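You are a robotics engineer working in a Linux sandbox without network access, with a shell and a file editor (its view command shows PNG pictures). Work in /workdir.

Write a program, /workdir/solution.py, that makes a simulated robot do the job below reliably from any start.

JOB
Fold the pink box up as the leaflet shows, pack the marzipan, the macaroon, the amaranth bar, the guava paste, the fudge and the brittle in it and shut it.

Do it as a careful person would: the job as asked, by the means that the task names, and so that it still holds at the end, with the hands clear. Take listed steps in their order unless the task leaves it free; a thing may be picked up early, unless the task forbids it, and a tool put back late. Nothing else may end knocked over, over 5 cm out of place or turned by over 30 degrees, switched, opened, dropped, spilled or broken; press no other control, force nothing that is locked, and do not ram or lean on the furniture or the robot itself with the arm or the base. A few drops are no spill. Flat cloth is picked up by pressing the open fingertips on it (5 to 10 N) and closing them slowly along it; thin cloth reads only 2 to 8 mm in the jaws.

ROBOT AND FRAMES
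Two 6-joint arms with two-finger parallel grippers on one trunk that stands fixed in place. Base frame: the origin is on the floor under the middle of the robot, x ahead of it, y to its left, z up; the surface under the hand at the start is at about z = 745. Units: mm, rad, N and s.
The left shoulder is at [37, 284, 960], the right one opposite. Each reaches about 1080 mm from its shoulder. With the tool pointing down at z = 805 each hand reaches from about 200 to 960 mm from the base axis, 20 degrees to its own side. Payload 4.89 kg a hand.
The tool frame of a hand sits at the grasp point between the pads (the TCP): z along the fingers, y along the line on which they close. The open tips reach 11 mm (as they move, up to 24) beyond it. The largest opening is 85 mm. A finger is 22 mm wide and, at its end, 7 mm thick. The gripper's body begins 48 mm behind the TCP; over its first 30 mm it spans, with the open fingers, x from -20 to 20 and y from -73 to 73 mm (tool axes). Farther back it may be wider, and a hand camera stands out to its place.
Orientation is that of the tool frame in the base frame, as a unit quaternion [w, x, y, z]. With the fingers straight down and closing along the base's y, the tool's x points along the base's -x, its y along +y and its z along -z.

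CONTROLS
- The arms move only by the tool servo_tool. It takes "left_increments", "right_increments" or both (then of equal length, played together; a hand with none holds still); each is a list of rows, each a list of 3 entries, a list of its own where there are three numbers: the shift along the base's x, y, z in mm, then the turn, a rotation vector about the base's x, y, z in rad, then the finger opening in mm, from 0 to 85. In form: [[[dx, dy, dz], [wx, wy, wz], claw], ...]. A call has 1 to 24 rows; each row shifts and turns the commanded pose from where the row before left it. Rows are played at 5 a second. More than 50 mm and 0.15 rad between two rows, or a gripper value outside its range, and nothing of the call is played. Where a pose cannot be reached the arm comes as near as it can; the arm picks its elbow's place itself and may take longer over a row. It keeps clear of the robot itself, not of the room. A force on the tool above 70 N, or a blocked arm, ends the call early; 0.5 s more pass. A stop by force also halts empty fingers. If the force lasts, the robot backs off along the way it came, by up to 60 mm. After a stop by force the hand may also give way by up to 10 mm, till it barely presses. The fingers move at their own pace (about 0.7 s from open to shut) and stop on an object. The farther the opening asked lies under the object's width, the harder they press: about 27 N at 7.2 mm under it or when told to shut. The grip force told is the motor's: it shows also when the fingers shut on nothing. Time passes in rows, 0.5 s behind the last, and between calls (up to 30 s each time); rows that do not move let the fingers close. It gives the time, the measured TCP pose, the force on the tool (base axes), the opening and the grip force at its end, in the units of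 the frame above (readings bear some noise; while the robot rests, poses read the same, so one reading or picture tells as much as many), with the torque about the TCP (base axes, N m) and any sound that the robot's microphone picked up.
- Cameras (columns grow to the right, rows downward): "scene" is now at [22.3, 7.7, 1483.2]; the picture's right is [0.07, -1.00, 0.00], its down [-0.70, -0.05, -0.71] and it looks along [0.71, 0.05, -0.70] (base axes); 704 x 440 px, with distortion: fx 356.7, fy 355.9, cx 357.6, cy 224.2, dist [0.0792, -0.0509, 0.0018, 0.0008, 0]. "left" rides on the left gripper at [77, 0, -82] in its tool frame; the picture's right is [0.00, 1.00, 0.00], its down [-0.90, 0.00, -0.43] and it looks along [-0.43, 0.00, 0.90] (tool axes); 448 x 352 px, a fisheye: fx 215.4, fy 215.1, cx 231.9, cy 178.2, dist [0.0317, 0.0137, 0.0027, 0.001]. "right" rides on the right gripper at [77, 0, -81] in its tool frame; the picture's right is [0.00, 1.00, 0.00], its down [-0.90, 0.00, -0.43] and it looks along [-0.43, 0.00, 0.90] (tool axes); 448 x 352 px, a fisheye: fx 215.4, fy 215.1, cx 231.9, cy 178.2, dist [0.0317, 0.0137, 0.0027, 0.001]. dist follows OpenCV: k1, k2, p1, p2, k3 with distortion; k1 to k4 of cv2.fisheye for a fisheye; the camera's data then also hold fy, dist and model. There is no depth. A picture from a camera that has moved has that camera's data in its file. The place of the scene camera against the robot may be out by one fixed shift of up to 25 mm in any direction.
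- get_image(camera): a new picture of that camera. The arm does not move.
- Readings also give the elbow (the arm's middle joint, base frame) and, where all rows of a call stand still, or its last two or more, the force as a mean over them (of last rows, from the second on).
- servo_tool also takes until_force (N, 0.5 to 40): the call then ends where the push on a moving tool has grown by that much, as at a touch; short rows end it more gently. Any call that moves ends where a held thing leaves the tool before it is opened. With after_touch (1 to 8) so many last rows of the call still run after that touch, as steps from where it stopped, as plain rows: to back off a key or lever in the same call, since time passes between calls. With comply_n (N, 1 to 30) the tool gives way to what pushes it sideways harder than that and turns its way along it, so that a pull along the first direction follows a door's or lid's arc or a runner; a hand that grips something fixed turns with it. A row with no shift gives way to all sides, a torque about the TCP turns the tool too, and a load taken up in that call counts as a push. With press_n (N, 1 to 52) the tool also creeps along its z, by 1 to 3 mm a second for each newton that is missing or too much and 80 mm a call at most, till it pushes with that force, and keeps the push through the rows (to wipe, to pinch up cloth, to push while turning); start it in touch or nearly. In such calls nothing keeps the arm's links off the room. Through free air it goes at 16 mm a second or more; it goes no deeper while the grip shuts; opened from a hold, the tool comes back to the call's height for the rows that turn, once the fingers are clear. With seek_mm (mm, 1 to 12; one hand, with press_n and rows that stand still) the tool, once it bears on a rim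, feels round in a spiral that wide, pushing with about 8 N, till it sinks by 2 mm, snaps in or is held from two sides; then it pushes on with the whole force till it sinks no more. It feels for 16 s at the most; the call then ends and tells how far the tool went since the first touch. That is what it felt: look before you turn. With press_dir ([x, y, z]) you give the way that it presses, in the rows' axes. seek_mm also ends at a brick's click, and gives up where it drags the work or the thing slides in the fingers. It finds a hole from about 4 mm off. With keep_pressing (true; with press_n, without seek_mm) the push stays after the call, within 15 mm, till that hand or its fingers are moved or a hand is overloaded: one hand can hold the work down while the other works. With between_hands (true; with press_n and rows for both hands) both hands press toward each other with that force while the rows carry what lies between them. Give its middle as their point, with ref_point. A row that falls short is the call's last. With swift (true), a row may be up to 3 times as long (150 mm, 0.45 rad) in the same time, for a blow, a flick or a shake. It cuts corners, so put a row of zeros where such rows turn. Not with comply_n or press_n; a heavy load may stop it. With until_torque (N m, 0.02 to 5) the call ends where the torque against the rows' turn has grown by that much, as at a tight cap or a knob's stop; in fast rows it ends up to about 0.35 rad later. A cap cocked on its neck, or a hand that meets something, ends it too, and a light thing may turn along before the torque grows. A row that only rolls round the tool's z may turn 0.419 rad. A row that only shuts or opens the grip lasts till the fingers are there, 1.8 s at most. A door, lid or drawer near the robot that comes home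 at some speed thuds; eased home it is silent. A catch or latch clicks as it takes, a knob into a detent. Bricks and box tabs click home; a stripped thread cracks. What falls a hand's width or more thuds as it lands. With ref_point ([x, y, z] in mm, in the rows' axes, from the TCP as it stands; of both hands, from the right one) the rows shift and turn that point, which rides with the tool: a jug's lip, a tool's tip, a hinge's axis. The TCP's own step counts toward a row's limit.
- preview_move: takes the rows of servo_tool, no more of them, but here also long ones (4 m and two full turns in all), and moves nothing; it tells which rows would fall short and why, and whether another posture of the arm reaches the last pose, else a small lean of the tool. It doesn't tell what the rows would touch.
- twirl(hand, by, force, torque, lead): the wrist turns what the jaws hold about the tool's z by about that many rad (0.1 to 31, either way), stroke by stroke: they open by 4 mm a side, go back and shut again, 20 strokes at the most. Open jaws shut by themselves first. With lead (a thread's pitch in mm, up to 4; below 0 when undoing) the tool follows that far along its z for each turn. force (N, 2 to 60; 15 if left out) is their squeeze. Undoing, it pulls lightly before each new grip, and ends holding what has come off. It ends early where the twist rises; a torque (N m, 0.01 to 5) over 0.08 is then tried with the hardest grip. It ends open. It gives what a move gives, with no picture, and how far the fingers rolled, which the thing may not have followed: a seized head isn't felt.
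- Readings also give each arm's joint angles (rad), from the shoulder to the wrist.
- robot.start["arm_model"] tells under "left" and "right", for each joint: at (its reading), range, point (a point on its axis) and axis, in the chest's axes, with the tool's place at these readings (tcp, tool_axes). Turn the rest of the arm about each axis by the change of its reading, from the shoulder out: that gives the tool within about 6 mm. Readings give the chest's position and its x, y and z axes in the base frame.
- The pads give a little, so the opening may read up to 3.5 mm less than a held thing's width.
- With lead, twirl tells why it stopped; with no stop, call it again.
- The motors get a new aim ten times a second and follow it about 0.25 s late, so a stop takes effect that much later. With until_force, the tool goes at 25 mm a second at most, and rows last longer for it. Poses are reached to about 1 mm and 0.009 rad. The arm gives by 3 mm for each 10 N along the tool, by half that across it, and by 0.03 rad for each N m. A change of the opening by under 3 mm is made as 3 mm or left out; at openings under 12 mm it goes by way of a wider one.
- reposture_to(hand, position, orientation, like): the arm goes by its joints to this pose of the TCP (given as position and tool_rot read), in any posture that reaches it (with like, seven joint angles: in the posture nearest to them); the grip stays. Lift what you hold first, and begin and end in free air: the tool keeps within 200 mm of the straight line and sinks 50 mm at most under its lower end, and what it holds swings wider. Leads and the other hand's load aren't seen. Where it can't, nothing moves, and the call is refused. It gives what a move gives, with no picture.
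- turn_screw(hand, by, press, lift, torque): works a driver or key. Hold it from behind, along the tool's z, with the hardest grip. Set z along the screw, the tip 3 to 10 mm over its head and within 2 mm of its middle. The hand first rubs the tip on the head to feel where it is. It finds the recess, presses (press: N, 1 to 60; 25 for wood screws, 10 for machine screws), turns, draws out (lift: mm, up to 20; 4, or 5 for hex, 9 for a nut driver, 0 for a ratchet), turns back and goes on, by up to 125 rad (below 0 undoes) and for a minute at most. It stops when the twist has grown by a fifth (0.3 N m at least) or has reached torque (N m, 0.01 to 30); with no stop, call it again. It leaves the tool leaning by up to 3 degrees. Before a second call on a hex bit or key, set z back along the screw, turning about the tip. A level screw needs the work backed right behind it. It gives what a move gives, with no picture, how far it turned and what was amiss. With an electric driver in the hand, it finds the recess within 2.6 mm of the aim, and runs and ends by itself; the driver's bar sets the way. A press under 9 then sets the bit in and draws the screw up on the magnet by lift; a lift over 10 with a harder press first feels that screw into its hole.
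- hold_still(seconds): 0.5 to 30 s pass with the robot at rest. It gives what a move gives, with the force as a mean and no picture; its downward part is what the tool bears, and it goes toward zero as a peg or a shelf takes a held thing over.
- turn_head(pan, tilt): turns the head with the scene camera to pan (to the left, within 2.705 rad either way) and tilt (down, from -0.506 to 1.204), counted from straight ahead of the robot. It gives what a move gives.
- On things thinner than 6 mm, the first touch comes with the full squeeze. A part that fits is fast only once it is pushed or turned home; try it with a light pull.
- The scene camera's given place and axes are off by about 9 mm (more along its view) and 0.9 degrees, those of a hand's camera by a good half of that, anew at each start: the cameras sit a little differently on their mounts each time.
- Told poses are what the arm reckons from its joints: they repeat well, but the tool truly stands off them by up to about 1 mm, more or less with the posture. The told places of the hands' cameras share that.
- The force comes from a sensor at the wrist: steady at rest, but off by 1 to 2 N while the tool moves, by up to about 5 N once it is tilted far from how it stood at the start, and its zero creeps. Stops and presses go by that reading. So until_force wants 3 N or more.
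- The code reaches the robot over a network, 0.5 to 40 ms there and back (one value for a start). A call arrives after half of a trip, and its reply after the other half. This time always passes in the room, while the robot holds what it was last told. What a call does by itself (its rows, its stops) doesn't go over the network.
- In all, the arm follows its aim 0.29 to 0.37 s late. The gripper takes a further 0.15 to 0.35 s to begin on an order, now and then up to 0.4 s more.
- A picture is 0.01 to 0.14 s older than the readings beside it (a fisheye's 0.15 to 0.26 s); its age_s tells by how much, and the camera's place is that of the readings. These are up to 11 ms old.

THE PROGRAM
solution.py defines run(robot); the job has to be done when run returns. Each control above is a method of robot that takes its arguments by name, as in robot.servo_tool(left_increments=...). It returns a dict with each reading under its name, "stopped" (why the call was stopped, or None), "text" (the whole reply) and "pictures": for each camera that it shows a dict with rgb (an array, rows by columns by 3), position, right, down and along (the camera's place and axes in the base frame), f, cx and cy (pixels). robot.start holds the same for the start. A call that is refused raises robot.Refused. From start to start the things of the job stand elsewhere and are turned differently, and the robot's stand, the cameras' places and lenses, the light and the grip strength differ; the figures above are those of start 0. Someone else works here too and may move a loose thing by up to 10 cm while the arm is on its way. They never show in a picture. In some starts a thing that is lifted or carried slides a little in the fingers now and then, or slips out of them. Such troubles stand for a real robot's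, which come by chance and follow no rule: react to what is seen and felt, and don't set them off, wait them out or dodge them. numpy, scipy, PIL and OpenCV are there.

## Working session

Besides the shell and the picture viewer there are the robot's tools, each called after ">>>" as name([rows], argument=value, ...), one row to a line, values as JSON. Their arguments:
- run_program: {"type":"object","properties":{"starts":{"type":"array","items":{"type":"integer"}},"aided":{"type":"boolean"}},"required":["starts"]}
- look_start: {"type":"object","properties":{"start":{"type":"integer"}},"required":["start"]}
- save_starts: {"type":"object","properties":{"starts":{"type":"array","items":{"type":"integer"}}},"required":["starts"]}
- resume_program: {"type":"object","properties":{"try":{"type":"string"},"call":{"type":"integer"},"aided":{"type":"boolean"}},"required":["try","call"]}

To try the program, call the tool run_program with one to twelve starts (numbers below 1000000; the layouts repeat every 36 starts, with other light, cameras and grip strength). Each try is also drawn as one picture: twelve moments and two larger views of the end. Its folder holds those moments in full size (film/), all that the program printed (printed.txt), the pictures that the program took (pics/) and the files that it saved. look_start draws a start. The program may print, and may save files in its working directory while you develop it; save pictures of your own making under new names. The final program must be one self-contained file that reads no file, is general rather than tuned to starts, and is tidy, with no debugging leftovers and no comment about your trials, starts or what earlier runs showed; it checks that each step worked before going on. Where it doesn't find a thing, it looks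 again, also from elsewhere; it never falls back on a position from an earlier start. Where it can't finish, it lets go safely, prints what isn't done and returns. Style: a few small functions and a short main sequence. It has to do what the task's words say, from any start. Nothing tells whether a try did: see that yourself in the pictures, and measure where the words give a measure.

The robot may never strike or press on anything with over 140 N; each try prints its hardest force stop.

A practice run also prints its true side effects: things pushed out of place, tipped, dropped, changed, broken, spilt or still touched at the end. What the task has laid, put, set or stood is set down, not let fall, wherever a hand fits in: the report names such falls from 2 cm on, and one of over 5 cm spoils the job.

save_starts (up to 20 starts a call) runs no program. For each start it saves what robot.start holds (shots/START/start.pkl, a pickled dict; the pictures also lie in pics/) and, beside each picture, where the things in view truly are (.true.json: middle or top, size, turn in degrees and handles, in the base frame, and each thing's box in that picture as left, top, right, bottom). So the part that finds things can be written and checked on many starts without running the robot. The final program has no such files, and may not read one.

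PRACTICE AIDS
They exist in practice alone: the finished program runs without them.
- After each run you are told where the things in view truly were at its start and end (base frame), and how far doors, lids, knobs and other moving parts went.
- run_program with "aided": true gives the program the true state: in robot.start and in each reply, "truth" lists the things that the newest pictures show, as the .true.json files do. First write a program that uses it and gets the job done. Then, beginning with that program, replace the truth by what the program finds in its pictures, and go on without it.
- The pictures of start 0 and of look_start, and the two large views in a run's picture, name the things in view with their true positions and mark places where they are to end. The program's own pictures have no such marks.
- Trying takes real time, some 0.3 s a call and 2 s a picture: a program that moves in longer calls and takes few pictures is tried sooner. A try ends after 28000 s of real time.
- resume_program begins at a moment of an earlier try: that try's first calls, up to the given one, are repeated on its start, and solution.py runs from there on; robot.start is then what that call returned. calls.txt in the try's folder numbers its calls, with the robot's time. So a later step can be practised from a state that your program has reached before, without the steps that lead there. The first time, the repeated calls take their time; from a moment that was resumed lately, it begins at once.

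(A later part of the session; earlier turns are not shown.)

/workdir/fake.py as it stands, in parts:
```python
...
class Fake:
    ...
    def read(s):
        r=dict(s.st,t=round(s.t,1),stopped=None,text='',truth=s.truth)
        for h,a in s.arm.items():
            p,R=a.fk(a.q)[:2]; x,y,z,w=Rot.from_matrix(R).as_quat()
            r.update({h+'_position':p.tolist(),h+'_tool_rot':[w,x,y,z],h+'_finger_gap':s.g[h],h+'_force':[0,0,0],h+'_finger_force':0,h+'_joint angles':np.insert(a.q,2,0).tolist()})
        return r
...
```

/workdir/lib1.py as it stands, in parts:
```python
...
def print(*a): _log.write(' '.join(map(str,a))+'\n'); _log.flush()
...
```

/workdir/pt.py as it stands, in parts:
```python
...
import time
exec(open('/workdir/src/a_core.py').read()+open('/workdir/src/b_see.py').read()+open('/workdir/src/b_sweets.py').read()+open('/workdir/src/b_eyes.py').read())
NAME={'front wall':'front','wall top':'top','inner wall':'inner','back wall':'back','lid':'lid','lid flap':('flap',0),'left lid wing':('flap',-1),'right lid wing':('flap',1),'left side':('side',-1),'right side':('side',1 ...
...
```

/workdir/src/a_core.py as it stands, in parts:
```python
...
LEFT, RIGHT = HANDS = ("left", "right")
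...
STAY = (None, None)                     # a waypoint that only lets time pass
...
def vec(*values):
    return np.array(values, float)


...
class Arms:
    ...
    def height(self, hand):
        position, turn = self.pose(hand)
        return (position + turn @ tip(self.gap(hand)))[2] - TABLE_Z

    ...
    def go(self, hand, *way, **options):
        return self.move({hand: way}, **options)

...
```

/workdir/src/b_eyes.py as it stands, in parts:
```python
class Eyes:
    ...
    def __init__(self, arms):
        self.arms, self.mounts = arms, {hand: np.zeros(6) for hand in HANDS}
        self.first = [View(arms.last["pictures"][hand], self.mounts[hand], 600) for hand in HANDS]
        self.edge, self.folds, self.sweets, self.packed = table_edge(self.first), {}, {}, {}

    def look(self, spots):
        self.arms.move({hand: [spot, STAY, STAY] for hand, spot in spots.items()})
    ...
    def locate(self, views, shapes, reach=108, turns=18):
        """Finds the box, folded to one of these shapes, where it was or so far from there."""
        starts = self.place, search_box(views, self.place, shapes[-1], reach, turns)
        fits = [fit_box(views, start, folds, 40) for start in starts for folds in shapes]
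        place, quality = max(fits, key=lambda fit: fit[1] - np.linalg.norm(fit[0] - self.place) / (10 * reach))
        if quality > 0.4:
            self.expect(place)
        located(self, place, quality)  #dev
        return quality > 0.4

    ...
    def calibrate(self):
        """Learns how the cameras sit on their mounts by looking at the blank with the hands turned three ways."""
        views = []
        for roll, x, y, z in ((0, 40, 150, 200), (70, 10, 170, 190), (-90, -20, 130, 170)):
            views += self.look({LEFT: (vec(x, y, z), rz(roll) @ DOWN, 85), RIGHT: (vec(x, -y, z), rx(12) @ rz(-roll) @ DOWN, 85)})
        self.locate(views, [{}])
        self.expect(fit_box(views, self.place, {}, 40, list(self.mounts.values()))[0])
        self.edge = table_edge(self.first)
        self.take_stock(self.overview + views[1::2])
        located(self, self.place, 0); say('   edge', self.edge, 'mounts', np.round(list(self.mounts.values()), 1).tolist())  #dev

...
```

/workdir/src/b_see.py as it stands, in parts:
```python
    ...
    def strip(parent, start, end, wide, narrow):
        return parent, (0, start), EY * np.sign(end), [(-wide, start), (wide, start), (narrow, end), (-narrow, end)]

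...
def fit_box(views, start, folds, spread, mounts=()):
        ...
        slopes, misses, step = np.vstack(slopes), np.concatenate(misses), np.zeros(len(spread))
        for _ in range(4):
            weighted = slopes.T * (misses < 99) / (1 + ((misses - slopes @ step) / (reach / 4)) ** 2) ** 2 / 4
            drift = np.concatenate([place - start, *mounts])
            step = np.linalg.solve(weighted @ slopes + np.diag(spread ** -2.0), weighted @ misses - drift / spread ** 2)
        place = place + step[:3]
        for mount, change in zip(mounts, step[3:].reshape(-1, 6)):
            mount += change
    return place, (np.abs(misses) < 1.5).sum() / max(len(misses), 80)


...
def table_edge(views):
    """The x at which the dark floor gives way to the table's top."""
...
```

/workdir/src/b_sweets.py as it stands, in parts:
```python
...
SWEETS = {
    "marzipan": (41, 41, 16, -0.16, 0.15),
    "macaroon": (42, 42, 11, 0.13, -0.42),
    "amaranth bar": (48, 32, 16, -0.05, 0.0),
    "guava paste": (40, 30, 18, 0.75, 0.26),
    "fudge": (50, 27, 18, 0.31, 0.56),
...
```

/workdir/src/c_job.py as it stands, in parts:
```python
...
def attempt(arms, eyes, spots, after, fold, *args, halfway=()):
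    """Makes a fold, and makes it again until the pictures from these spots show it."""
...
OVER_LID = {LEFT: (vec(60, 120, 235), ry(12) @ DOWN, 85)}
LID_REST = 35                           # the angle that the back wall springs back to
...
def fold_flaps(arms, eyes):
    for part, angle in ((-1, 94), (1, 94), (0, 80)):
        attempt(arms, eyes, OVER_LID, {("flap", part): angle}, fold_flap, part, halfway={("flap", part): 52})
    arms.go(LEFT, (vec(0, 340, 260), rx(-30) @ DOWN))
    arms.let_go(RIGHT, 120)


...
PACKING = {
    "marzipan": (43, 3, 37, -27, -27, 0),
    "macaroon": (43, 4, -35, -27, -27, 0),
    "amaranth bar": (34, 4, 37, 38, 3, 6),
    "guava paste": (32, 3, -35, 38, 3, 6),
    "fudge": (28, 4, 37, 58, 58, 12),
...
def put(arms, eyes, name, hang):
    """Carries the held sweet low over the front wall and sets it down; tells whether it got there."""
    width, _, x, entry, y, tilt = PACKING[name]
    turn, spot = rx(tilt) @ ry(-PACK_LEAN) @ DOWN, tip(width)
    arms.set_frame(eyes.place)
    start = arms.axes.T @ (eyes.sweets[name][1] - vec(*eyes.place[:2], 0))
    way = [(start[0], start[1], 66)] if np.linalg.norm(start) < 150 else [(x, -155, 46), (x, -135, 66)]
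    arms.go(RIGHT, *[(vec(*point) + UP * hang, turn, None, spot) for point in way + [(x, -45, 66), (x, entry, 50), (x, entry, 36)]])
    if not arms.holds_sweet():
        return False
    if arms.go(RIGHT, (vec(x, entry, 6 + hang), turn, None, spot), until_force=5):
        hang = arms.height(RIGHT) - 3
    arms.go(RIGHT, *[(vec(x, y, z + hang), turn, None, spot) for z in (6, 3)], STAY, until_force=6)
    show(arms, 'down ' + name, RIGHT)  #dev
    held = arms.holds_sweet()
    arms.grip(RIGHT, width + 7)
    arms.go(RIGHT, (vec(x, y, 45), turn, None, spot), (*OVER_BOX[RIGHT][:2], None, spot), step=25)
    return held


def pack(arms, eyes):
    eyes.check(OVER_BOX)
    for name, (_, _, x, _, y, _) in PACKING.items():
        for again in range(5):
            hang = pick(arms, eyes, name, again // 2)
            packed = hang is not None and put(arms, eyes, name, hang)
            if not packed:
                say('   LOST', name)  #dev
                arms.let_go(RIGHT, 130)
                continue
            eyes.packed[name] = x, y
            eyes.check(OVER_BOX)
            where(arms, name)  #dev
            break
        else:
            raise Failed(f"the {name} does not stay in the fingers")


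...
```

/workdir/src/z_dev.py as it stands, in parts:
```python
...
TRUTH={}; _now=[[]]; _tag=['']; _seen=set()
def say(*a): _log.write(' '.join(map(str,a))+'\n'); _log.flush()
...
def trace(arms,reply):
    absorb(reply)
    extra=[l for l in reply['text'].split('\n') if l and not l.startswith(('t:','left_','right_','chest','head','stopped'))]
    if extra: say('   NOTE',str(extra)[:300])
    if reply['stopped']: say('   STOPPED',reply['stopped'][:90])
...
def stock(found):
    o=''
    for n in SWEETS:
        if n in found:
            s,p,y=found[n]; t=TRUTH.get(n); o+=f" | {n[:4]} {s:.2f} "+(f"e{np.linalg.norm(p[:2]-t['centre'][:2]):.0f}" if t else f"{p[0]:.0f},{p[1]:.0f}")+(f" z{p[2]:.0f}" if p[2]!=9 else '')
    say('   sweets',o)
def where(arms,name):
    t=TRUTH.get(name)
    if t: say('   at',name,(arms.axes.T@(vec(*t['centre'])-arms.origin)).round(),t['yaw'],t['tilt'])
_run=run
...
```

View /tmp/a.png

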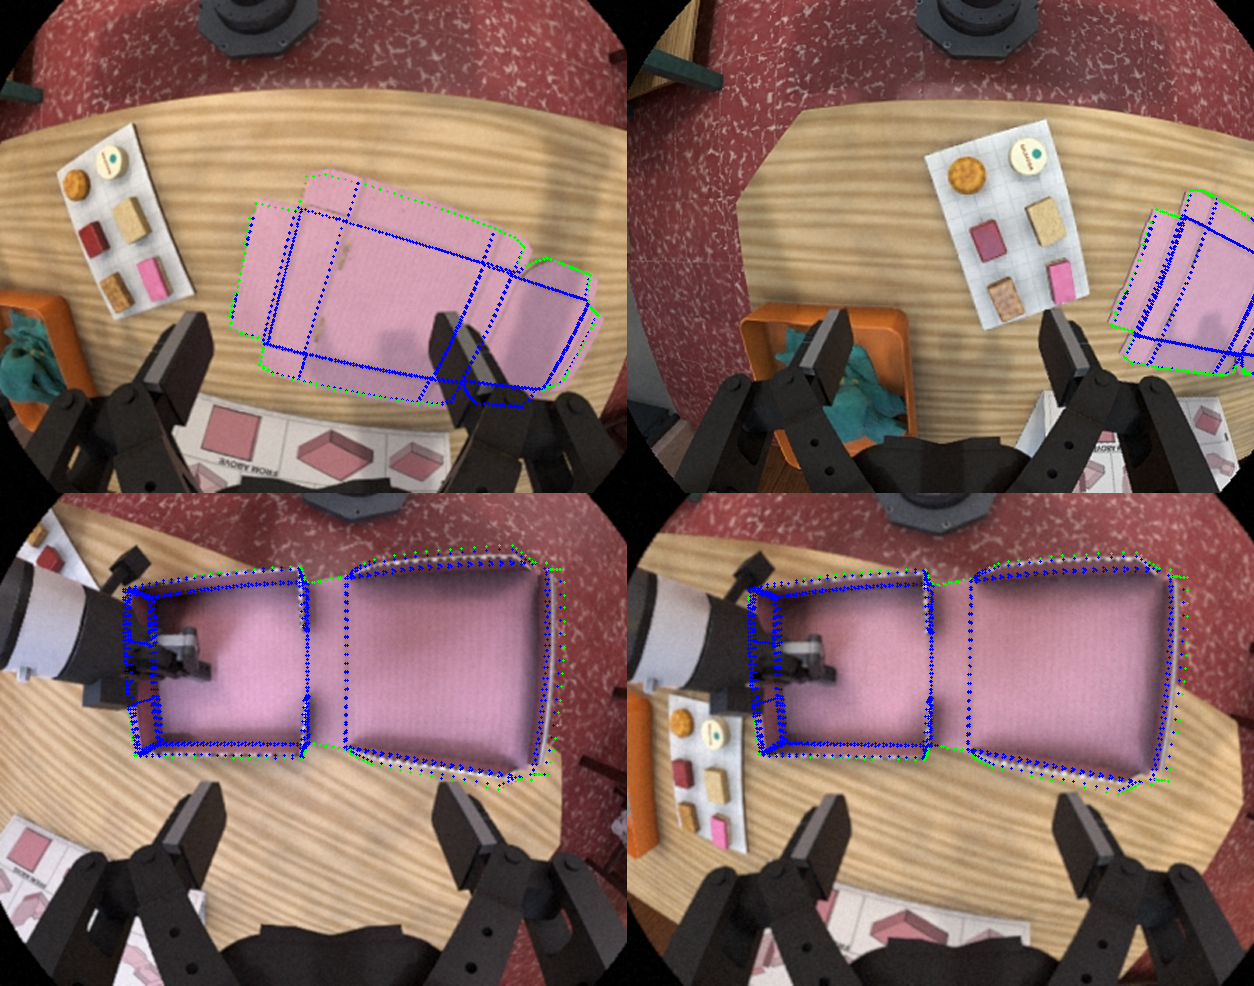

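```bash
cd /workdir && python - <<'E'
import re
def sub(path,a,b):
    s=open(path).read(); assert s.count(a)==1,(path,a,s.count(a)); open(path,'w').write(s.replace(a,b))
sub('src/b_see.py',"(np.abs(misses) < 1.5).sum()","(np.abs(misses) < 2.5).sum()")
sub('src/b_eyes.py',"""        self.edge, self.folds, self.sweets, self.packed = table_edge(self.first), {}, {}, {}
""","""        self.edge, self.folds, self.sweets, self.packed = table_edge(self.first), {}, {}, {}
        self.good_fit = 0.3             # all that can be asked till the mounts are known
""")
sub('src/b_eyes.py',"""        if quality > 0.4:
""","""        if quality > self.good_fit:
""")
sub('src/b_eyes.py',"return quality > 0.4","return quality > self.good_fit")
sub('src/b_eyes.py',"        self.edge = table_edge(self.first)\n","        self.edge, self.good_fit = table_edge(self.first), 0.45\n")
sub('src/c_job.py',"""    for part, angle in ((-1, 94), (1, 94), (0, 80)):
        attempt(arms, eyes, OVER_LID, {("flap", part): angle}, fold_flap, part, halfway={("flap", part): 52})
""","""    for part, angle, back in ((-1, 94, LID_REST), (1, 94, LID_REST), (0, 84, 29)):
        folded, halfway = ({("flap", part): a, "back": back} for a in (angle, 52))
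        attempt(arms, eyes, OVER_LID, folded, fold_flap, part, halfway=halfway)
""")
sub('src/c_job.py',"""    if arms.go(RIGHT, (vec(x, entry, 6 + hang), turn, None, spot), until_force=5):
        hang = arms.height(RIGHT) - 3
    arms.go(RIGHT, *[(vec(x, y, z + hang), turn, None, spot) for z in (6, 3)], STAY, until_force=6)
""","""    if arms.go(RIGHT, *[(vec(x, entry, z + hang), turn, None, spot) for z in (13, 10, 7, 5, 3)], STAY, until_force=4):
        say('   touched', arms.height(RIGHT) - 3 - hang)  #dev
        hang = arms.height(RIGHT) - 3
    if y != entry:                      # a finger shoves the sweet before it to the front wall
        slide = (entry, 7), (y, 7), (y, 5), (y, 3.5)
        arms.go(RIGHT, *[(vec(x, at, z + hang), turn, None, spot) for at, z in slide], STAY, until_force=6)
""")
sub('src/c_job.py','"marzipan": (43, 3,','"marzipan": (43, 4,')
sub('src/c_job.py','"guava paste": (32, 3,','"guava paste": (32, 4,')
sub('src/c_job.py',"name, again // 2)","name, again > 1)")
sub('src/z_dev.py',"if l and not l.startswith(","if l and 'joints allow' not in l and not l.startswith(")
sub('src/z_dev.py',"""    t=TRUTH.get(name)
    if t: say('   at',name,(arms.axes.T@(vec(*t['centre'])-arms.origin)).round(),t['yaw'],t['tilt'])""","""    o=''
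    for n in SWEETS:
        t=TRUTH.get(n)
        if t: o+=f" {n[:4]} {(arms.axes.T@(vec(*t['centre'])-arms.origin)).round().astype(int).tolist()}".replace(', ',' ')+(f" tilt{t['tilt']}" if t['tilt'] else '')
        if n==name: break
    say('   at',o)""")
E
./mk && python -c "import solution" && rm -f log.txt data.pkl && cat > lg <<'E'
#!/usr/bin/env python
# lg RUN : anomalies in the logs of a batch
import sys,glob,re,numpy as np
for d in sorted(glob.glob(f'/workdir/runs/{int(sys.argv[1]):03d}_start*')):
    try: L=open(d+'/log.txt').read().split('\n')
    except FileNotFoundError: print(d,open(d+'/printed.txt').read()[-200:]); continue
    s=int(d.split('start')[1]); q=[];ev=[];out=[];cal=False;t=''
    for l in L:
        m=re.match(r'\[([\d.]+)\]',l); t=m.group(1) if m else t
        m=re.search(r'LOOK .* q([\d.]+) err (\[[^]]*\])?',l)
        if m and float(m.group(1))>0:
            q.append((float(m.group(1)),t))
            if m.group(2) and cal:
                e=np.array(m.group(2)[1:-1].split(),float)
                if max(abs(e[:2]))>5 or abs(e[2])>2.5: out.append(f'{t} err{e}')
        if l.startswith('   edge'): cal=True; qu=min(q); q=[]; out.append(l.split('mounts')[0].strip())
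        m=re.search(r'evidence (-?[\d.]+) (.*)',l)
        if m:
            if float(m.group(1))<0.7: out.append(f'{t} ev{m.group(1)} {m.group(2)[:28]}')
            else: ev.append(float(m.group(1)))
        if re.search('FAILED|LOST|touched|Trace|Error|HEARD',l) or 'NOTE' in l and 'click, click' not in l or 'STOPPED' in l and 'held thing' not in l and 'as much as was asked' not in l: out.append(t+' '+l.strip()[:90])
        m=re.search(r'ASTRAY \w+ \[([^]]*)\]',l)
        if m:
            e=np.array(m.group(1).split(),float)
            if max(abs(e[:2]))>7 or e[2]>3 or e[2]<-16: out.append(t+l)
    print(f"== {s} L{s%36} t={t} drags {sum('   cmd' in l for l in L)} locks {sum('] slid' in l for l in L)} qu {qu if cal else ''} qmin {min(q) if q else ''} | {open(d+'/printed.txt').read().strip()[-150:]}")
    print('   ','; '.join(out)); print(([l for l in L if l.startswith('   at')] or [''])[-1])
    print('    grips',' '.join(l.split()[-2]+'/'+l.split()[-1] for l in L if l.startswith('   grip')))
E
chmod +x lg && ./lg 26 2>&1 | head -30
```

```text
== 113 L5 t= drags 0 locks 0 qu  qmin  | 
     NOTE ["right joints allow a turn about the tool's z of: [2.967, -3.142]"];  NOTE ["right joints allow a turn about the tool's z of: [2.967, -3.142]"];  NOTE ["right joints allow a turn about the tool's z of: [2.967, -3.142]"];  NOTE ["right joints allow a turn about the tool's z of: [2.967, -3.142]"];  NOTE ["right joints allow a turn about the tool's z of: [2.967, -3.142]"];  NOTE ["right joints allow a turn about the tool's z of: [2.967, -3.142]"];  NOTE ["right joints allow a turn about the tool's z of: [2.967, -3.142]"];  NOTE ["right joints allow a turn about the tool's z of: [2.967, -3.142]"];  NOTE ["right joints allow a turn about the tool's z of: [2.967, -3.142]"];  NOTE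 ["right joints allow a turn about the tool's z of: [2.967, -3.142]"];  NOTE ["right joints allow a turn about the tool's z of: [2.967, -3.142]"];  NOTE ["right joints allow a turn about the tool's z of: [2.967, -3.142]"];  NOTE ["right joints allow a turn about the tool's z of: [2.967, -3.142]"];  NOTE ["right joints allow a turn about the tool's z of: [2.967, -3.142]"];  NOTE ["right joints allow a turn about the tool's z of: [2.967, -3.142]"];  NOTE ["right joints allow a turn about the tool's z of: [2.967, -3.142]"];  NOTE ["right joints allow a turn about the tool's z of: [2.967, -3.142]"];  NOTE ["right joints allow a turn about the tool's z of: [2.967, -3.142]"];  NOTE ["right joints allow a turn about the tool's z of: [2.967, -3.142]"];  NOTE ["right joints allow a turn about the tool's z of: [2.967, -3.142]"];  NOTE ["right joints allow a turn about the tool's z of: [2.967, -3.142]"];  NOTE ["right joints allow a turn about the tool's z of: [2.967, -3.142]"];  NOTE ["right joints allow a turn about the tool's z of: [2.967, -3.142]"];  NOTE ["right joints allow a turn about the tool's z of: [2.967, -3.142]"];  NOTE ["right joints allow a turn about the tool's z of: [2.967, -3.142]"];  NOTE ["right joints allow a turn about the tool's z of: [2.967, -3.142]"];  NOTE ["right joints allow a turn about the tool's z of: [2.967, -3.142]"];  NOTE ["right joints allow a turn about the tool's z of: [2.967, -3.142]"];  NOTE ["right joints allow a turn about the tool's z of: [2.967, -3.142]"];  NOTE ["right joints allow a turn about the tool's z of: [2.967, -3.142]"];  NOTE ["right joints allow a turn about the tool's z of: [2.967, -3.142]"];  NOTE ["right joints allow a turn about the tool's z of: [2.967, -3.142]"];  NOTE ["right joints allow a turn about the tool's z of: [2.967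, -3.142]"];  NOTE ["right joints allow a turn about the tool's z of: [2.967, -3.142]"];  NOTE ["right joints allow a turn about the tool's z of: [2.967, -3.142]"];  NOTE ["right joints allow a turn about the tool's z of: [2.967, -3.142]"];  NOTE ["right joints allow a turn about the tool's z of: [2.967, -3.142]"];  NOTE ["right joints allow a turn about the tool's z of: [2.967, -3.142]"];  NOTE ["right joints allow a turn about the tool's z of: [2.967, -3.142]"];  NOTE ["right joints allow a turn about the tool's z of: [2.967, -3.142]"];  NOTE ["right joints allow a turn about the tool's z of: [2.967, -3.142]"];  NOTE ["right joints allow a turn about the tool's z of: [2.967, -3.142]"];  NOTE ["right joints allow a turn about the tool's z of: [2.967, -3.142]"];  NOTE ["right joints allow a turn about the tool's z of: [2.967, -3.142]"];  NOTE ["right joints allow a turn about the tool's z of: [2.967, -3.142]"];  NOTE ["right joints allow a turn about the tool's z of: [2.967, -3.142]"];  NOTE ["right joints allow a turn about the tool's z of: [2.967, -3.142]"];  NOTE ["right joints allow a turn about the tool's z of: [2.967, -3.142]"];  NOTE ["right joints allow a turn about the tool's z of: [2.967, -3.142]"];  NOTE ["right joints allow a turn about the tool's z of: [2.967, -3.142]"];  NOTE ["right joints allow a turn about the tool's z of: [2.967, -3.142]"];  NOTE ["right joints allow a turn about the tool's z of: [2.967, -3.142]"];  NOTE ["right joints allow a turn about the tool's z of: [2.967, -3.142]"];  NOTE ["right joints allow a turn about the tool's z of: [2.967, -3.142]"];  NOTE ["right joints allow a turn about the tool's z of: [2.967, -3.142]"];  NOTE ["right joints allow a turn about the tool's z of: [2.967, -3.142]"];  NOTE ["right joints allow a turn about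 the tool's z of: [2.967, -3.142]"];  NOTE ["right joints allow a turn about the tool's z of: [2.967, -3.142]"];  NOTE ["right joints allow a turn about the tool's z of: [2.967, -3.142]"];  NOTE ["right joints allow a turn about the tool's z of: [2.967, -3.142]"];  NOTE ["right joints allow a turn about the tool's z of: [2.967, -3.142]"];  NOTE ["right joints allow a turn about the tool's z of: [2.967, -3.142]"];  NOTE ["right joints allow a turn about the tool's z of: [2.967, -3.142]"];  NOTE ["right joints allow a turn about the tool's z of: [2.967, -3.142]"];  NOTE ["right joints allow a turn about the tool's z of: [2.967, -3.142]"];  NOTE ["right joints allow a turn about the tool's z of: [2.967, -3.142]"];  NOTE ["right joints allow a turn about the tool's z of: [2.967, -3.142]"];  NOTE ["right joints allow a turn about the tool's z of: [2.967, -3.142]"];  NOTE ["right joints allow a turn about the tool's z of: [2.967, -3.142]"];  NOTE ["right joints allow a turn about the tool's z of: [2.967, -3.142]"];  NOTE ["right joints allow a turn about the tool's z of: [2.967, -3.142]"];  NOTE ["right joints allow a turn about the tool's z of: [2.967, -3.142]"];  NOTE ["right joints allow a turn about the tool's z of: [2.967, -3.142]"];  NOTE ["right joints allow a turn about the tool's z of: [2.967, -3.142]"];  NOTE ["right joints allow a turn about the tool's z of: [2.967, -3.142]"];  NOTE ["right joints allow a turn about the tool's z of: [2.967, -3.142]"];  NOTE ["right joints allow a turn about the tool's z of: [2.967, -3.142]"];  NOTE ["right joints allow a turn about the tool's z of: [2.967, -3.142]"];  NOTE ["right joints allow a turn about the tool's z of: [2.967, -3.142]"];  NOTE ["right joints allow a turn about the tool's z of: [2.967, -3.142]"];  NOTE ["right joints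 allow a turn about the tool's z of: [2.967, -3.142]"];  NOTE ["right joints allow a turn about the tool's z of: [2.967, -3.142]"];  NOTE ["right joints allow a turn about the tool's z of: [2.967, -3.142]"];  NOTE ["right joints allow a turn about the tool's z of: [2.967, -3.142]"];  NOTE ["right joints allow a turn about the tool's z of: [2.967, -3.142]"];  NOTE ["right joints allow a turn about the tool's z of: [2.967, -3.142]"];  NOTE ["right joints allow a turn about the tool's z of: [2.967, -3.142]"];  NOTE ["right joints allow a turn about the tool's z of: [2.967, -3.142]"];  NOTE ["right joints allow a turn about the tool's z of: [2.967, -3.142]"];  NOTE ["right joints allow a turn about the tool's z of: [2.967, -3.142]"];  NOTE ["right joints allow a turn about the tool's z of: [2.967, -3.142]"];  NOTE ["right joints allow a turn about the tool's z of: [2.967, -3.142]"];  NOTE ["right joints allow a turn about the tool's z of: [2.967, -3.142]"];  NOTE ["right joints allow a turn about the tool's z of: [2.967, -3.142]"];  NOTE ["right joints allow a turn about the tool's z of: [2.967, -3.142]"];  NOTE ["right joints allow a turn about the tool's z of: [2.967, -3.142]"];  NOTE ["right joints allow a turn about the tool's z of: [3.142, -2.793]"];  NOTE ["right joints allow a turn about the tool's z of: [3.142, -2.793]"];  NOTE ["right joints allow a turn about the tool's z of: [3.142, -2.793]"];  NOTE ["right joints allow a turn about the tool's z of: [3.142, -2.793]"];  NOTE ["right joints allow a turn about the tool's z of: [3.142, -2.793]"];  NOTE ["right joints allow a turn about the tool's z of: [3.142, -2.793]"];  NOTE ["right joints allow a turn about the tool's z of: [3.142, -2.793]"];  NOTE ["right joints allow a turn about the tool's z of: [3.142, -2.793]"];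  NOTE ["right joints allow a turn about the tool's z of: [3.142, -2.793]"];  NOTE ["right joints allow a turn about the tool's z of: [3.142, -2.793]"];  NOTE ["right joints allow a turn about the tool's z of: [3.142, -2.793]"];  NOTE ["right joints allow a turn about the tool's z of: [3.142, -2.793]"];  NOTE ["right joints allow a turn about the tool's z of: [3.142, -2.793]"];  NOTE ["right joints allow a turn about the tool's z of: [3.142, -2.793]"];  NOTE ["right joints allow a turn about the tool's z of: [3.142, -2.793]"];  NOTE ["right joints allow a turn about the tool's z of: [3.142, -2.793]"];  NOTE ["right joints allow a turn about the tool's z of: [3.142, -2.793]"];  NOTE ["right joints allow a turn about the tool's z of: [3.142, -2.793]"];  NOTE ["right joints allow a turn about the tool's z of: [3.142, -2.793]"];  NOTE ["right joints allow a turn about the tool's z of: [3.142, -2.793]"];  NOTE ["right joints allow a turn about the tool's z of: [3.142, -2.793]"];  NOTE ["right joints allow a turn about the tool's z of: [3.142, -2.793]"];  NOTE ["right joints allow a turn about the tool's z of: [3.142, -2.793]"];  NOTE ["right joints allow a turn about the tool's z of: [3.142, -2.793]"];  NOTE ["right joints allow a turn about the tool's z of: [3.142, -2.793]"];  NOTE ["right joints allow a turn about the tool's z of: [3.142, -2.793]"];  NOTE ["right joints allow a turn about the tool's z of: [3.142, -2.793]"];  NOTE ["right joints allow a turn about the tool's z of: [3.142, -2.793]"];  NOTE ["right joints allow a turn about the tool's z of: [3.142, -2.793]"];  NOTE ["right joints allow a turn about the tool's z of: [3.142, -2.793]"];  NOTE ["right joints allow a turn about the tool's z of: [3.142, -2.793]"];  NOTE ["right joints allow a turn about the tool's z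 of: [3.142, -2.793]"];  NOTE ["right joints allow a turn about the tool's z of: [3.142, -2.793]"];  NOTE ["right joints allow a turn about the tool's z of: [3.142, -2.793]"];  NOTE ["right joints allow a turn about the tool's z of: [3.142, -2.793]"];  NOTE ["right joints allow a turn about the tool's z of: [3.142, -2.793]"];  NOTE ["right joints allow a turn about the tool's z of: [3.142, -2.793]"];  NOTE ["right joints allow a turn about the tool's z of: [3.142, -2.793]"];  NOTE ["right joints allow a turn about the tool's z of: [3.142, -2.793]"];  NOTE ["right joints allow a turn about the tool's z of: [3.142, -2.793]"];  NOTE ["right joints allow a turn about the tool's z of: [3.142, -2.793]"];  NOTE ["right joints allow a turn about the tool's z of: [3.142, -2.793]"];  NOTE ["right joints allow a turn about the tool's z of: [3.142, -2.793]"]

    grips 
== 34 L34 t=592.8 drags 4 locks 1 qu (0.34, '36.1') qmin (0.48, '418.8') | The box is folded, packed and shut.
     NOTE ["left joints allow a turn about the tool's z of: [2.967, -2.967]", "right joints all;  NOTE ["left joints allow a turn about the tool's z of: [2.967, -2.967]", "right joints all; 3.7 NOTE ["left joints allow a turn about the tool's z of: [2.793, -3.142]", "right joints all; 11.5 NOTE ["left joints allow a turn about the tool's z of: [2.793, -3.142]", "right joints all; 11.5 NOTE ["left joints allow a turn about the tool's z of: [2.793, -3.142]", "right joints all; 11.5 NOTE ["left joints allow a turn about the tool's z of: [2.793, -3.142]", "right joints all; 11.5 NOTE ["left joints allow a turn about the tool's z of: [2.793, -3.142]", "right joints all; 20.7 NOTE ["left joints allow a turn about the tool's z of: [2.793, -3.142]", "right joints all; 20.7 NOTE ["left joints allow a turn about the tool's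 z of: [2.793, -3.142]", "right joints all; 23.9 NOTE ["left joints allow a turn about the tool's z of: [2.793, -3.142]", "right joints all; 23.9 NOTE ["left joints allow a turn about the tool's z of: [2.793, -3.142]", "right joints all; 23.9 NOTE ["left joints allow a turn about the tool's z of: [2.793, -3.142]", "right joints all; 23.9 NOTE ["left joints allow a turn about the tool's z of: [2.967, -2.967]", "right joints all; 33.0 NOTE ["left joints allow a turn about the tool's z of: [2.967, -2.967]", "right joints all; 33.0 NOTE ["left joints allow a turn about the tool's z of: [2.793, -3.142]", "right joints all; 36.1 NOTE ["left joints allow a turn about the tool's z of: [2.793, -3.142]", "right joints all; 38.3 NOTE ["left joints allow a turn about the tool's z of: [2.793, -3.142]", "right joints all; 38.3 NOTE ["left joints allow a turn about the tool's z of: [2.793, -3.142]", "right joints all; 38.3 NOTE ["left joints allow a turn about the tool's z of: [2.793, -3.142]", "right joints all; 38.3 NOTE ["left joints allow a turn about the tool's z of: [2.967, -3.142]", "right joints all; 45.2 NOTE ["left joints allow a turn about the tool's z of: [2.967, -3.142]", "right joints all; 45.2 NOTE ["left joints allow a turn about the tool's z of: [2.793, -3.142]", "right joints all; 48.0 NOTE ["left joints allow a turn about the tool's z of: [2.793, -3.142]", "right joints all; 50.1 NOTE ["left joints allow a turn about the tool's z of: [2.618, -3.316]", "right joints all; 50.1 NOTE ["left joints allow a turn about the tool's z of: [3.84, -2.094]", "right joints allo; 50.1 NOTE ["left joints allow a turn about the tool's z of: [1.047, -4.887]", "right joints all; edge 580; 63.0 NOTE ["left joints allow a turn about the tool's z of: [2.793, -3.142]", "right joints all; 63.0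 NOTE ["left joints allow a turn about the tool's z of: [2.793, -3.142]", "right joints all; 63.0 NOTE ["left joints allow a turn about the tool's z of: [2.793, -3.142]", "right joints all; 63.0 NOTE ["left joints allow a turn about the tool's z of: [2.793, -3.142]", "right joints all; 76.1 NOTE ["left joints allow a turn about the tool's z of: [2.793, -3.142]", "right joints all; 76.1 NOTE ["left joints allow a turn about the tool's z of: [2.793, -3.142]", "right joints all; 78.9 NOTE ["left joints allow a turn about the tool's z of: [1.047, -4.887]"]; 78.9 NOTE ["right joints allow a turn about the tool's z of: [3.84, -2.269]"]; 78.9 NOTE ["right joints allow a turn about the tool's z of: [3.84, -2.269]"]; 78.9 NOTE ["right joints allow a turn about the tool's z of: [3.84, -2.269]"]; 78.9 NOTE ["right joints allow a turn about the tool's z of: [3.84, -2.269]"]; 78.9 NOTE ["right joints allow a turn about the tool's z of: [3.84, -2.269]"]; 90.7 NOTE ["left joints allow a turn about the tool's z of: [1.222, -4.712]"]; 93.3 NOTE ["left joints allow a turn about the tool's z of: [1.222, -4.712]"]; 93.3 NOTE ["left joints allow a turn about the tool's z of: [1.222, -4.712]"]; 100.8 NOTE ["left joints allow a turn about the tool's z of: [1.222, -4.712]"]; 100.8 NOTE ["left joints allow a turn about the tool's z of: [1.222, -4.712]"]; 108.6 NOTE ["left joints allow a turn about the tool's z of: [1.222, -4.712]"]; 108.6 NOTE ["left joints allow a turn about the tool's z of: [1.222, -4.712]"]; 108.6 NOTE ["left joints allow a turn about the tool's z of: [1.222, -4.712]"]; 108.6 NOTE ["left joints allow a turn about the ...
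< truncated lines 5-26 >
...967]"]; 472.3 NOTE ["right joints allow a turn about the tool's z of: [2.967, -2.967]"]; 472.3 NOTE ["right joints allow a turn about the tool's z of: [2.967, -2.967]"]; 472.3 NOTE ["right joints allow a turn about the tool's z of: [2.967, -2.967]"]; 472.3 NOTE ["right joints allow a turn about the tool's z of: [2.967, -2.967]"]; 472.3 NOTE ["right joints allow a turn about the tool's z of: [2.967, -2.967]"]; 472.3 NOTE ["right joints allow a turn about the tool's z of: [2.618, -3.316]"]; 472.3 NOTE ["right joints allow a turn about the tool's z of: [2.618, -3.316]"]; 472.3 NOTE ["right joints allow a turn about the tool's z of: [2.618, -3.316]"]; 491.7 NOTE ["right joints allow a turn about the tool's z of: [2.618, -3.316]"]; 491.7 NOTE ["right joints allow a turn about the tool's z of: [2.618, -3.316]"]; 491.7 NOTE ["right joints allow a turn about the tool's z of: [2.618, -3.316]"]; 496.3 NOTE ["right joints allow a turn about the tool's z of: [2.793, -3.316]"]; 496.3 NOTE ["right joints allow a turn about the tool's z of: [2.793, -3.316]"]; 496.3 NOTE ["right joints allow a turn about the tool's z of: [2.793, -3.316]"]; 496.3 NOTE ["right joints allow a turn about the tool's z of: [2.793, -3.316]"]; 496.3 NOTE ["right joints allow a turn about the tool's z of: [2.793, -3.316]"]; 496.3 NOTE ["right joints allow a turn about the tool's z of: [2.793, -3.316]"]; 496.3 NOTE ["right joints allow a turn about the tool's z of: [2.618, -3.316]"]; 496.3 NOTE ["right joints allow a turn about the tool's z of: [2.618, -3.316]"]; 496.3 NOTE ["right joints allow a turn about the tool's z of: [2.618, -3.316]"]; 514.8 NOTE ["right joints allow a turn about the tool's z of: [2.618, -3.316]"]; 514.8 NOTE ["right joints allow a turn about the tool's z of: [2.618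, -3.316]"]; 514.8 NOTE ["right joints allow a turn about the tool's z of: [2.618, -3.316]"]; 519.2 NOTE ["right joints allow a turn about the tool's z of: [2.967, -2.967]"]; 519.2 NOTE ["right joints allow a turn about the tool's z of: [2.967, -2.967]"]; 519.2 NOTE ["right joints allow a turn about the tool's z of: [2.967, -2.967]"]; 519.2 NOTE ["right joints allow a turn about the tool's z of: [2.967, -2.967]"]; 519.2 NOTE ["right joints allow a turn about the tool's z of: [2.967, -2.967]"]; 519.2 NOTE ["right joints allow a turn about the tool's z of: [2.967, -2.967]"]; 519.2 NOTE ["right joints allow a turn about the tool's z of: [2.618, -3.316]"]; 519.2 NOTE ["right joints allow a turn about the tool's z of: [2.618, -3.316]"]; 519.2 NOTE ["right joints allow a turn about the tool's z of: [2.618, -3.316]"]; 537.0 NOTE ["right joints allow a turn about the tool's z of: [2.618, -3.316]"]; 537.0 NOTE ["right joints allow a turn about the tool's z of: [2.618, -3.316]"]; 537.0 NOTE ["right joints allow a turn about the tool's z of: [2.618, -3.316]"]; 542.0 NOTE ["right joints allow a turn about the tool's z of: [2.793, -3.316]"]; 542.0 NOTE ["left joints allow a turn about the tool's z of: [3.316, -2.793]"]; 542.0 NOTE ["left joints allow a turn about the tool's z of: [3.491, -2.618]"]; 552.0 NOTE ["right joints allow a turn about the tool's z of: [2.793, -3.142]"]; 552.0 NOTE ["right joints allow a turn about the tool's z of: [2.793, -3.316]"]; 555.2 NOTE ["left joints allow a turn about the tool's z of: [3.491, -2.618]", "right joints all; 555.2 NOTE ["right joints allow a turn about the tool's z of: [2.793, -3.142]"]; 557.6 NOTE ["left joints allow a turn about the tool's z of: [3.491, -2.618]"]; 559.8 NOTE ["left joints allow a turn about the tool's z of: [3.491, -2.618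]"]; 559.8 NOTE ["left joints allow a turn about the tool's z of: [3.491, -2.618]"]; 559.8 NOTE ["left joints allow a turn about the tool's z of: [3.316, -2.618]", "right joints all
   at brittle [-31.  59.  11.] 17.0 0
    grips 41.2/1.6 42.8/17.9 34.0/16.9 29.7/2.4 28.3/17.8 32.0/17.3
== 77 L5 t= drags 0 locks 0 qu  qmin  | 
     NOTE ["right joints allow a turn about the tool's z of: [2.967, -3.142]"];  NOTE ["right joints allow a turn about the tool's z of: [2.967, -3.142]"];  NOTE ["right joints allow a turn about the tool's z of: [2.793, -3.142]"];  NOTE ["right joints allow a turn about the tool's z of: [2.793, -3.142]"];  NOTE ["right joints allow a turn about the tool's z of: [2.967, -3.142]"];  NOTE ["right joints allow a turn about the tool's z of: [2.967, -3.142]"];  NOTE ["right joints allow a turn about the tool's z of: [2.967, -3.142]"];  NOTE ["right joints allow a turn about the tool's z of: [2.967, -3.142]"];  NOTE ["right joints allow a turn about the tool's z of: [2.967, -3.142]"];  NOTE ["right joints allow a turn about the tool's z of: [2.967, -3.142]"];  NOTE ["right joints allow a turn about the tool's z of: [2.967, -3.142]"];  NOTE ["right joints allow a turn about the tool's z of: [2.967, -3.142]"];  NOTE ["right joints allow a turn about the tool's z of: [2.967, -3.142]"];  NOTE ["right joints allow a turn about the tool's z of: [2.967, -3.142]"];  NOTE ["right joints allow a turn about the tool's z of: [2.967, -3.142]"];  NOTE ["right joints allow a turn about the tool's z of: [2.967, -3.142]"];  NOTE ["right joints allow a turn about the tool's z of: [2.967, -3.142]"];  NOTE ["right joints allow a turn about the tool's z of: [2.967, -3.142]"];  NOTE ["right joints allow a turn about the tool's z of: [2.967, -3.142]"];  NOTE ["right joints allow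 a turn about the tool's z of: [2.967, -3.142]"];  NOTE ["right joints allow a turn about the tool's z of: [2.967, -3.142]"];  NOTE ["right joints allow a turn about the tool's z of: [2.967, -3.142]"];  NOTE ["right joints allow a turn about the tool's z of: [2.967, -3.142]"];  NOTE ["right joints allow a turn about the tool's z of: [2.967, -3.142]"];  NOTE ["right joints allow a turn about the tool's z of: [2.967, -3.142]"];  NOTE ["right joints allow a turn about the tool's z of: [2.967, -3.142]"];  NOTE ["right joints allow a turn about the tool's z of: [2.967, -3.142]"];  NOTE ["right joints allow a turn about the tool's z of: [2.967, -3.142]"];  NOTE ["right joints allow a turn about the tool's z of: [2.967, -3.142]"];  NOTE ["right joints allow a turn about the tool's z of: [2.967, -3.142]"];  NOTE ["right joints allow a turn about the tool's z of: [2.967, -3.142]"];  NOTE ["right joints allow a turn about the tool's z of: [2.967, -3.142]"];  NOTE ["right joints allow a turn about the tool's z of: [2.967, -3.142]"];  NOTE ["right joints allow a turn about the tool's z of: [2.967, -3.142]"];  NOTE ["right joints allow a turn about the tool's z of: [2.967, -3.142]"];  NOTE ["right joints allow a turn about the tool's z of: [2.967, -3.142]"];  NOTE ["right joints allow a turn about the tool's z of: [2.967, -3.142]"];  NOTE ["right joints allow a turn about the tool's z of: [2.967, -3.142]"];  NOTE ["right joints allow a turn about the tool's z of: [2.967, -3.142]"];  NOTE ["right joints allow a turn about the tool's z of: [2.967, -3.142]"];  NOTE ["right joints allow a turn about the tool's z of: [2.967, -3.142]"];  NOTE ["right joints allow a turn about the tool's z of: [2.967, -3.142]"];  NOTE ["right joints allow a turn about the tool's z of: [2.967, -3.142]"];  NOTE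 ["right joints allow a turn about the tool's z of: [2.967, -3.142]"];  NOTE ["right joints allow a turn about the tool's z of: [2.967, -3.142]"];  NOTE ["right joints allow a turn about the tool's z of: [2.967, -3.142]"];  NOTE ["right joints allow a turn about the tool's z of: [2.967, -3.142]"];  NOTE ["right joints allow a turn about the tool's z of: [2.967, -3.142]"];  NOTE ["right joints allow a turn about the tool's z of: [2.967, -3.142]"];  NOTE ["right joints allow a turn about the tool's z of: [2.967, -3.142]"];  NOTE ["right joints allow a turn about the tool's z of: [2.967, -3.142]"];  NOTE ["right joints allow a turn about the tool's z of: [2.967, -3.142]"];  NOTE ["right joints allow a turn about the tool's z of: [2.967, -3.142]"];  NOTE ["right joints allow a turn about the tool's z of: [2.967, -3.142]"];  NOTE ["right joints allow a turn about the tool's z of: [2.967, -3.142]"];  NOTE ["right joints allow a turn about the tool's z of: [2.967, -3.142]"];  NOTE ["right joints allow a turn about the tool's z of: [2.967, -3.142]"];  NOTE ["right joints allow a turn about the tool's z of: [2.967, -3.142]"];  NOTE ["right joints allow a turn about the tool's z of: [2.967, -3.142]"];  NOTE ["right joints allow a turn about the tool's z of: [2.967, -3.142]"];  NOTE ["right joints allow a turn about the tool's z of: [2.967, -3.142]"];  NOTE ["right joints allow a turn about the tool's z of: [2.967, -3.142]"];  NOTE ["right joints allow a turn about the tool's z of: [2.967, -3.142]"];  NOTE ["right joints allow a turn about the tool's z of: [2.967, -3.142]"];  NOTE ["right joints allow a turn about the tool's z of: [2.967, -3.142]"];  NOTE ["right joints allow a turn about the tool's z of: [2.967, -3.142]"];  NOTE ["right joints allow a turn about the tool's z of: [2.967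, -3.142]"];  NOTE ["right joints allow a turn about the tool's z of: [2.967, -3.142]"];  NOTE ["right joints allow a turn about the tool's z of: [2.967, -3.142]"];  NOTE ["right joints allow a turn about the tool's z of: [2.967, -3.142]"];  NOTE ["right joints allow a turn about the tool's z of: [2.967, -3.142]"];  NOTE ["right joints allow a turn about the tool's z of: [2.967, -3.142]"];  NOTE ["right joints allow a turn about the tool's z of: [2.967, -3.142]"];  NOTE ["right joints allow a turn about the tool's z of: [2.967, -3.142]"];  NOTE ["right joints allow a turn about the tool's z of: [2.967, -3.142]"];  NOTE ["right joints allow a turn about the tool's z of: [2.967, -3.142]"];  NOTE ["right joints allow a turn about the tool's z of: [2.967, -3.142]"];  NOTE ["right joints allow a turn about the tool's z of: [2.967, -3.142]"];  NOTE ["right joints allow a turn about the tool's z of: [2.967, -3.142]"];  NOTE ["right joints allow a turn about the tool's z of: [2.967, -3.142]"];  NOTE ["right joints allow a turn about the tool's z of: [2.967, -3.142]"];  NOTE ["right joints allow a turn about the tool's z of: [2.967, -3.142]"];  NOTE ["right joints allow a turn about the tool's z of: [2.967, -3.142]"];  NOTE ["right joints allow a turn about the tool's z of: [2.967, -3.142]"];  NOTE ["right joints allow a turn about the tool's z of: [2.967, -3.142]"];  NOTE ["right joints allow a turn about the tool's z of: [2.967, -3.142]"];  NOTE ["right joints allow a turn about the tool's z of: [2.967, -3.142]"];  NOTE ["right joints allow a turn about the tool's z of: [2.967, -3.142]"];  NOTE ["right joints allow a turn about the tool's z of: [2.967, -3.142]"];  NOTE ["right joints allow a turn about the tool's z of: [2.967, -3.142]"];  NOTE ["right joints allow a turn about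 the tool's z of: [2.967, -3.142]"];  NOTE ["right joints allow a turn about the tool's z of: [2.967, -3.142]"];  NOTE ["right joints allow a turn about the tool's z of: [2.967, -3.142]"];  NOTE ["right joints allow a turn about the tool's z of: [2.967, -3.142]"];  NOTE ["right joints allow a turn about the tool's z of: [2.967, -3.142]"];  NOTE ["right joints allow a turn about the tool's z of: [2.967, -3.142]"];  NOTE ["right joints allow a turn about the tool's z of: [2.967, -3.142]"];  NOTE ["right joints allow a turn about the tool's z of: [2.967, -3.142]"];  NOTE ["right joints allow a turn about the tool's z of: [2.967, -3.142]"];  NOTE ["right joints allow a turn about the tool's z of: [2.967, -3.142]"];  NOTE ["right joints allow a turn about the tool's z of: [2.967, -3.142]"];  NOTE ["right joints allow a turn about the tool's z of: [2.967, -3.142]"];  NOTE ["right joints allow a turn about the tool's z of: [3.142, -2.793]"];  NOTE ["right joints allow a turn about the tool's z of: [3.142, -2.793]"];  NOTE ["right joints allow a turn about the tool's z of: [3.142, -2.793]"];  NOTE ["right joints allow a turn about the tool's z of: [3.142, -2.793]"];  NOTE ["right joints allow a turn about the tool's z of: [3.142, -2.793]"];  NOTE ["right joints allow a turn about the tool's z of: [3.142, -2.793]"];  NOTE ["right joints allow a turn about the tool's z of: [3.142, -2.793]"];    ASTRAY right [ 1.8 -1.3 10.2];  NOTE ["right joints allow a turn about the tool's z of: [3.142, -2.793]"];  NOTE ["right joints allow a turn about the tool's z of: [3.142, -2.793]"];  NOTE ["right joints allow a turn about the tool's z of: [3.142, -2.793]"];  NOTE ["right joints allow a turn about the tool's z of: [3.142, -2.793]"];  NOTE ["right joints allow a turn about the tool's z of: [3.142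, -2.793]"];    ASTRAY right [ 2.1 -0.9  6.1];  NOTE ["right joints allow a turn about the tool's z of: [3.142, -2.793]"];  NOTE ["right joints allow a turn about the tool's z of: [3.142, -2.793]"];  NOTE ["right joints allow a turn about the tool's z of: [3.142, -2.793]"];  NOTE ["right joints allow a turn about the tool's z of: [3.142, -2.793]"];  NOTE ["right joints allow a turn about the tool's z of: [3.142, -2.793]"];  NOTE ["right joints allow a turn about the tool's z of: [3.142, -2.793]"];  NOTE ["right joints allow a turn about the tool's z of: [3.142, -2.793]"];  NOTE ["right joints allow a turn about the tool's z of: [3.142, -2.793]"];  NOTE ["right joints allow a turn about the tool's z of: [3.142, -2.793]"];  NOTE ["right joints allow a turn about the tool's z of: [3.142, -2.793]"];  NOTE ["right joints allow a turn about the tool's z of: [3.142, -2.793]"];  NOTE ["right joints allow a turn about the tool's z of: [3.142, -2.793]"];  NOTE ["right joints allow a turn about the tool's z of: [3.142, -2.793]"];  NOTE ["right joints allow a turn about the tool's z of: [3.142, -2.793]"];  NOTE ["right joints allow a turn about the tool's z of: [3.142, -2.793]"];  NOTE ["right joints allow a turn about the tool's z of: [3.142, -2.793]"];  NOTE ["right joints allow a turn about the tool's z of: [3.142, -2.793]"];  NOTE ["right joints allow a turn about the tool's z of: [3.142, -2.793]"];  NOTE ["right joints allow a turn about the tool's z of: [3.142, -2.793]"];  NOTE ["right joints allow a turn about the tool's z of: [3.142, -2.793]"];  NOTE ["right joints allow a turn about the tool's z of: [3.142, -2.793]"];  NOTE ["right joints allow a turn about the tool's z of: [3.142, -2.793]"];  NOTE ["right joints allow a turn about the tool's z of: [3.142, -2.793]"];  NOTE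 ["right joints allow a turn about the tool's z of: [3.142, -2.793]"];  NOTE ["right joints allow a turn about the tool's z of: [3.142, -2.793]"];  NOTE ["right joints allow a turn about the tool's z of: [3.142, -2.793]"];  NOTE ["right joints allow a turn about the tool's z of: [3.142, -2.793]"];  NOTE ["right joints allow a turn about the tool's z of: [3.142, -2.793]"];  NOTE ["right joints allow a turn about the tool's z of: [3.142, -2.793]"];  NOTE ["right joints allow a turn about the tool's z of: [3.142, -2.793]"];  NOTE ["right joints allow a turn about the tool's z of: [3.142, -2.793]"]
```

```bash
cd /workdir && sed -i "s/L=open(d+'\/log.txt').read().split('\\\\n')/L=[l for l in open(d+'\/log.txt').read().split('\\\\n') if 'joints allow' not in l]/; s/'; '.join(out))/'; '.join(out)[:900])/" lg && grep -c "joints allow" lg && ./lg 26 | cut -c1-200 | head -12
```

```text
1
== 113 L5 t= drags 0 locks 0 qu  qmin  | 
    

    grips 
== 34 L34 t=592.8 drags 4 locks 1 qu (0.34, '36.1') qmin (0.48, '418.8') | The box is folded, packed and shut.
    edge 580
   at brittle [-33.  58.  11.] 17.0 0
    grips 41.2/3.4 42.8/18.7 34.0/17.9 29.6/1.8 27.9/18.9 31.9/19.2
== 38 L2 t=577.7 drags 4 locks 1 qu (0.39, '22.3') qmin (0.39, '409.4') | The box is folded, packed and shut.
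    edge 678
   at brittle [-34.  58.  11.] -153.0 0
    grips 41.1/3.4 42.9/18.2 34.1/22.1 28.3/3.3 28.1/21.8 32.0/21.4
```

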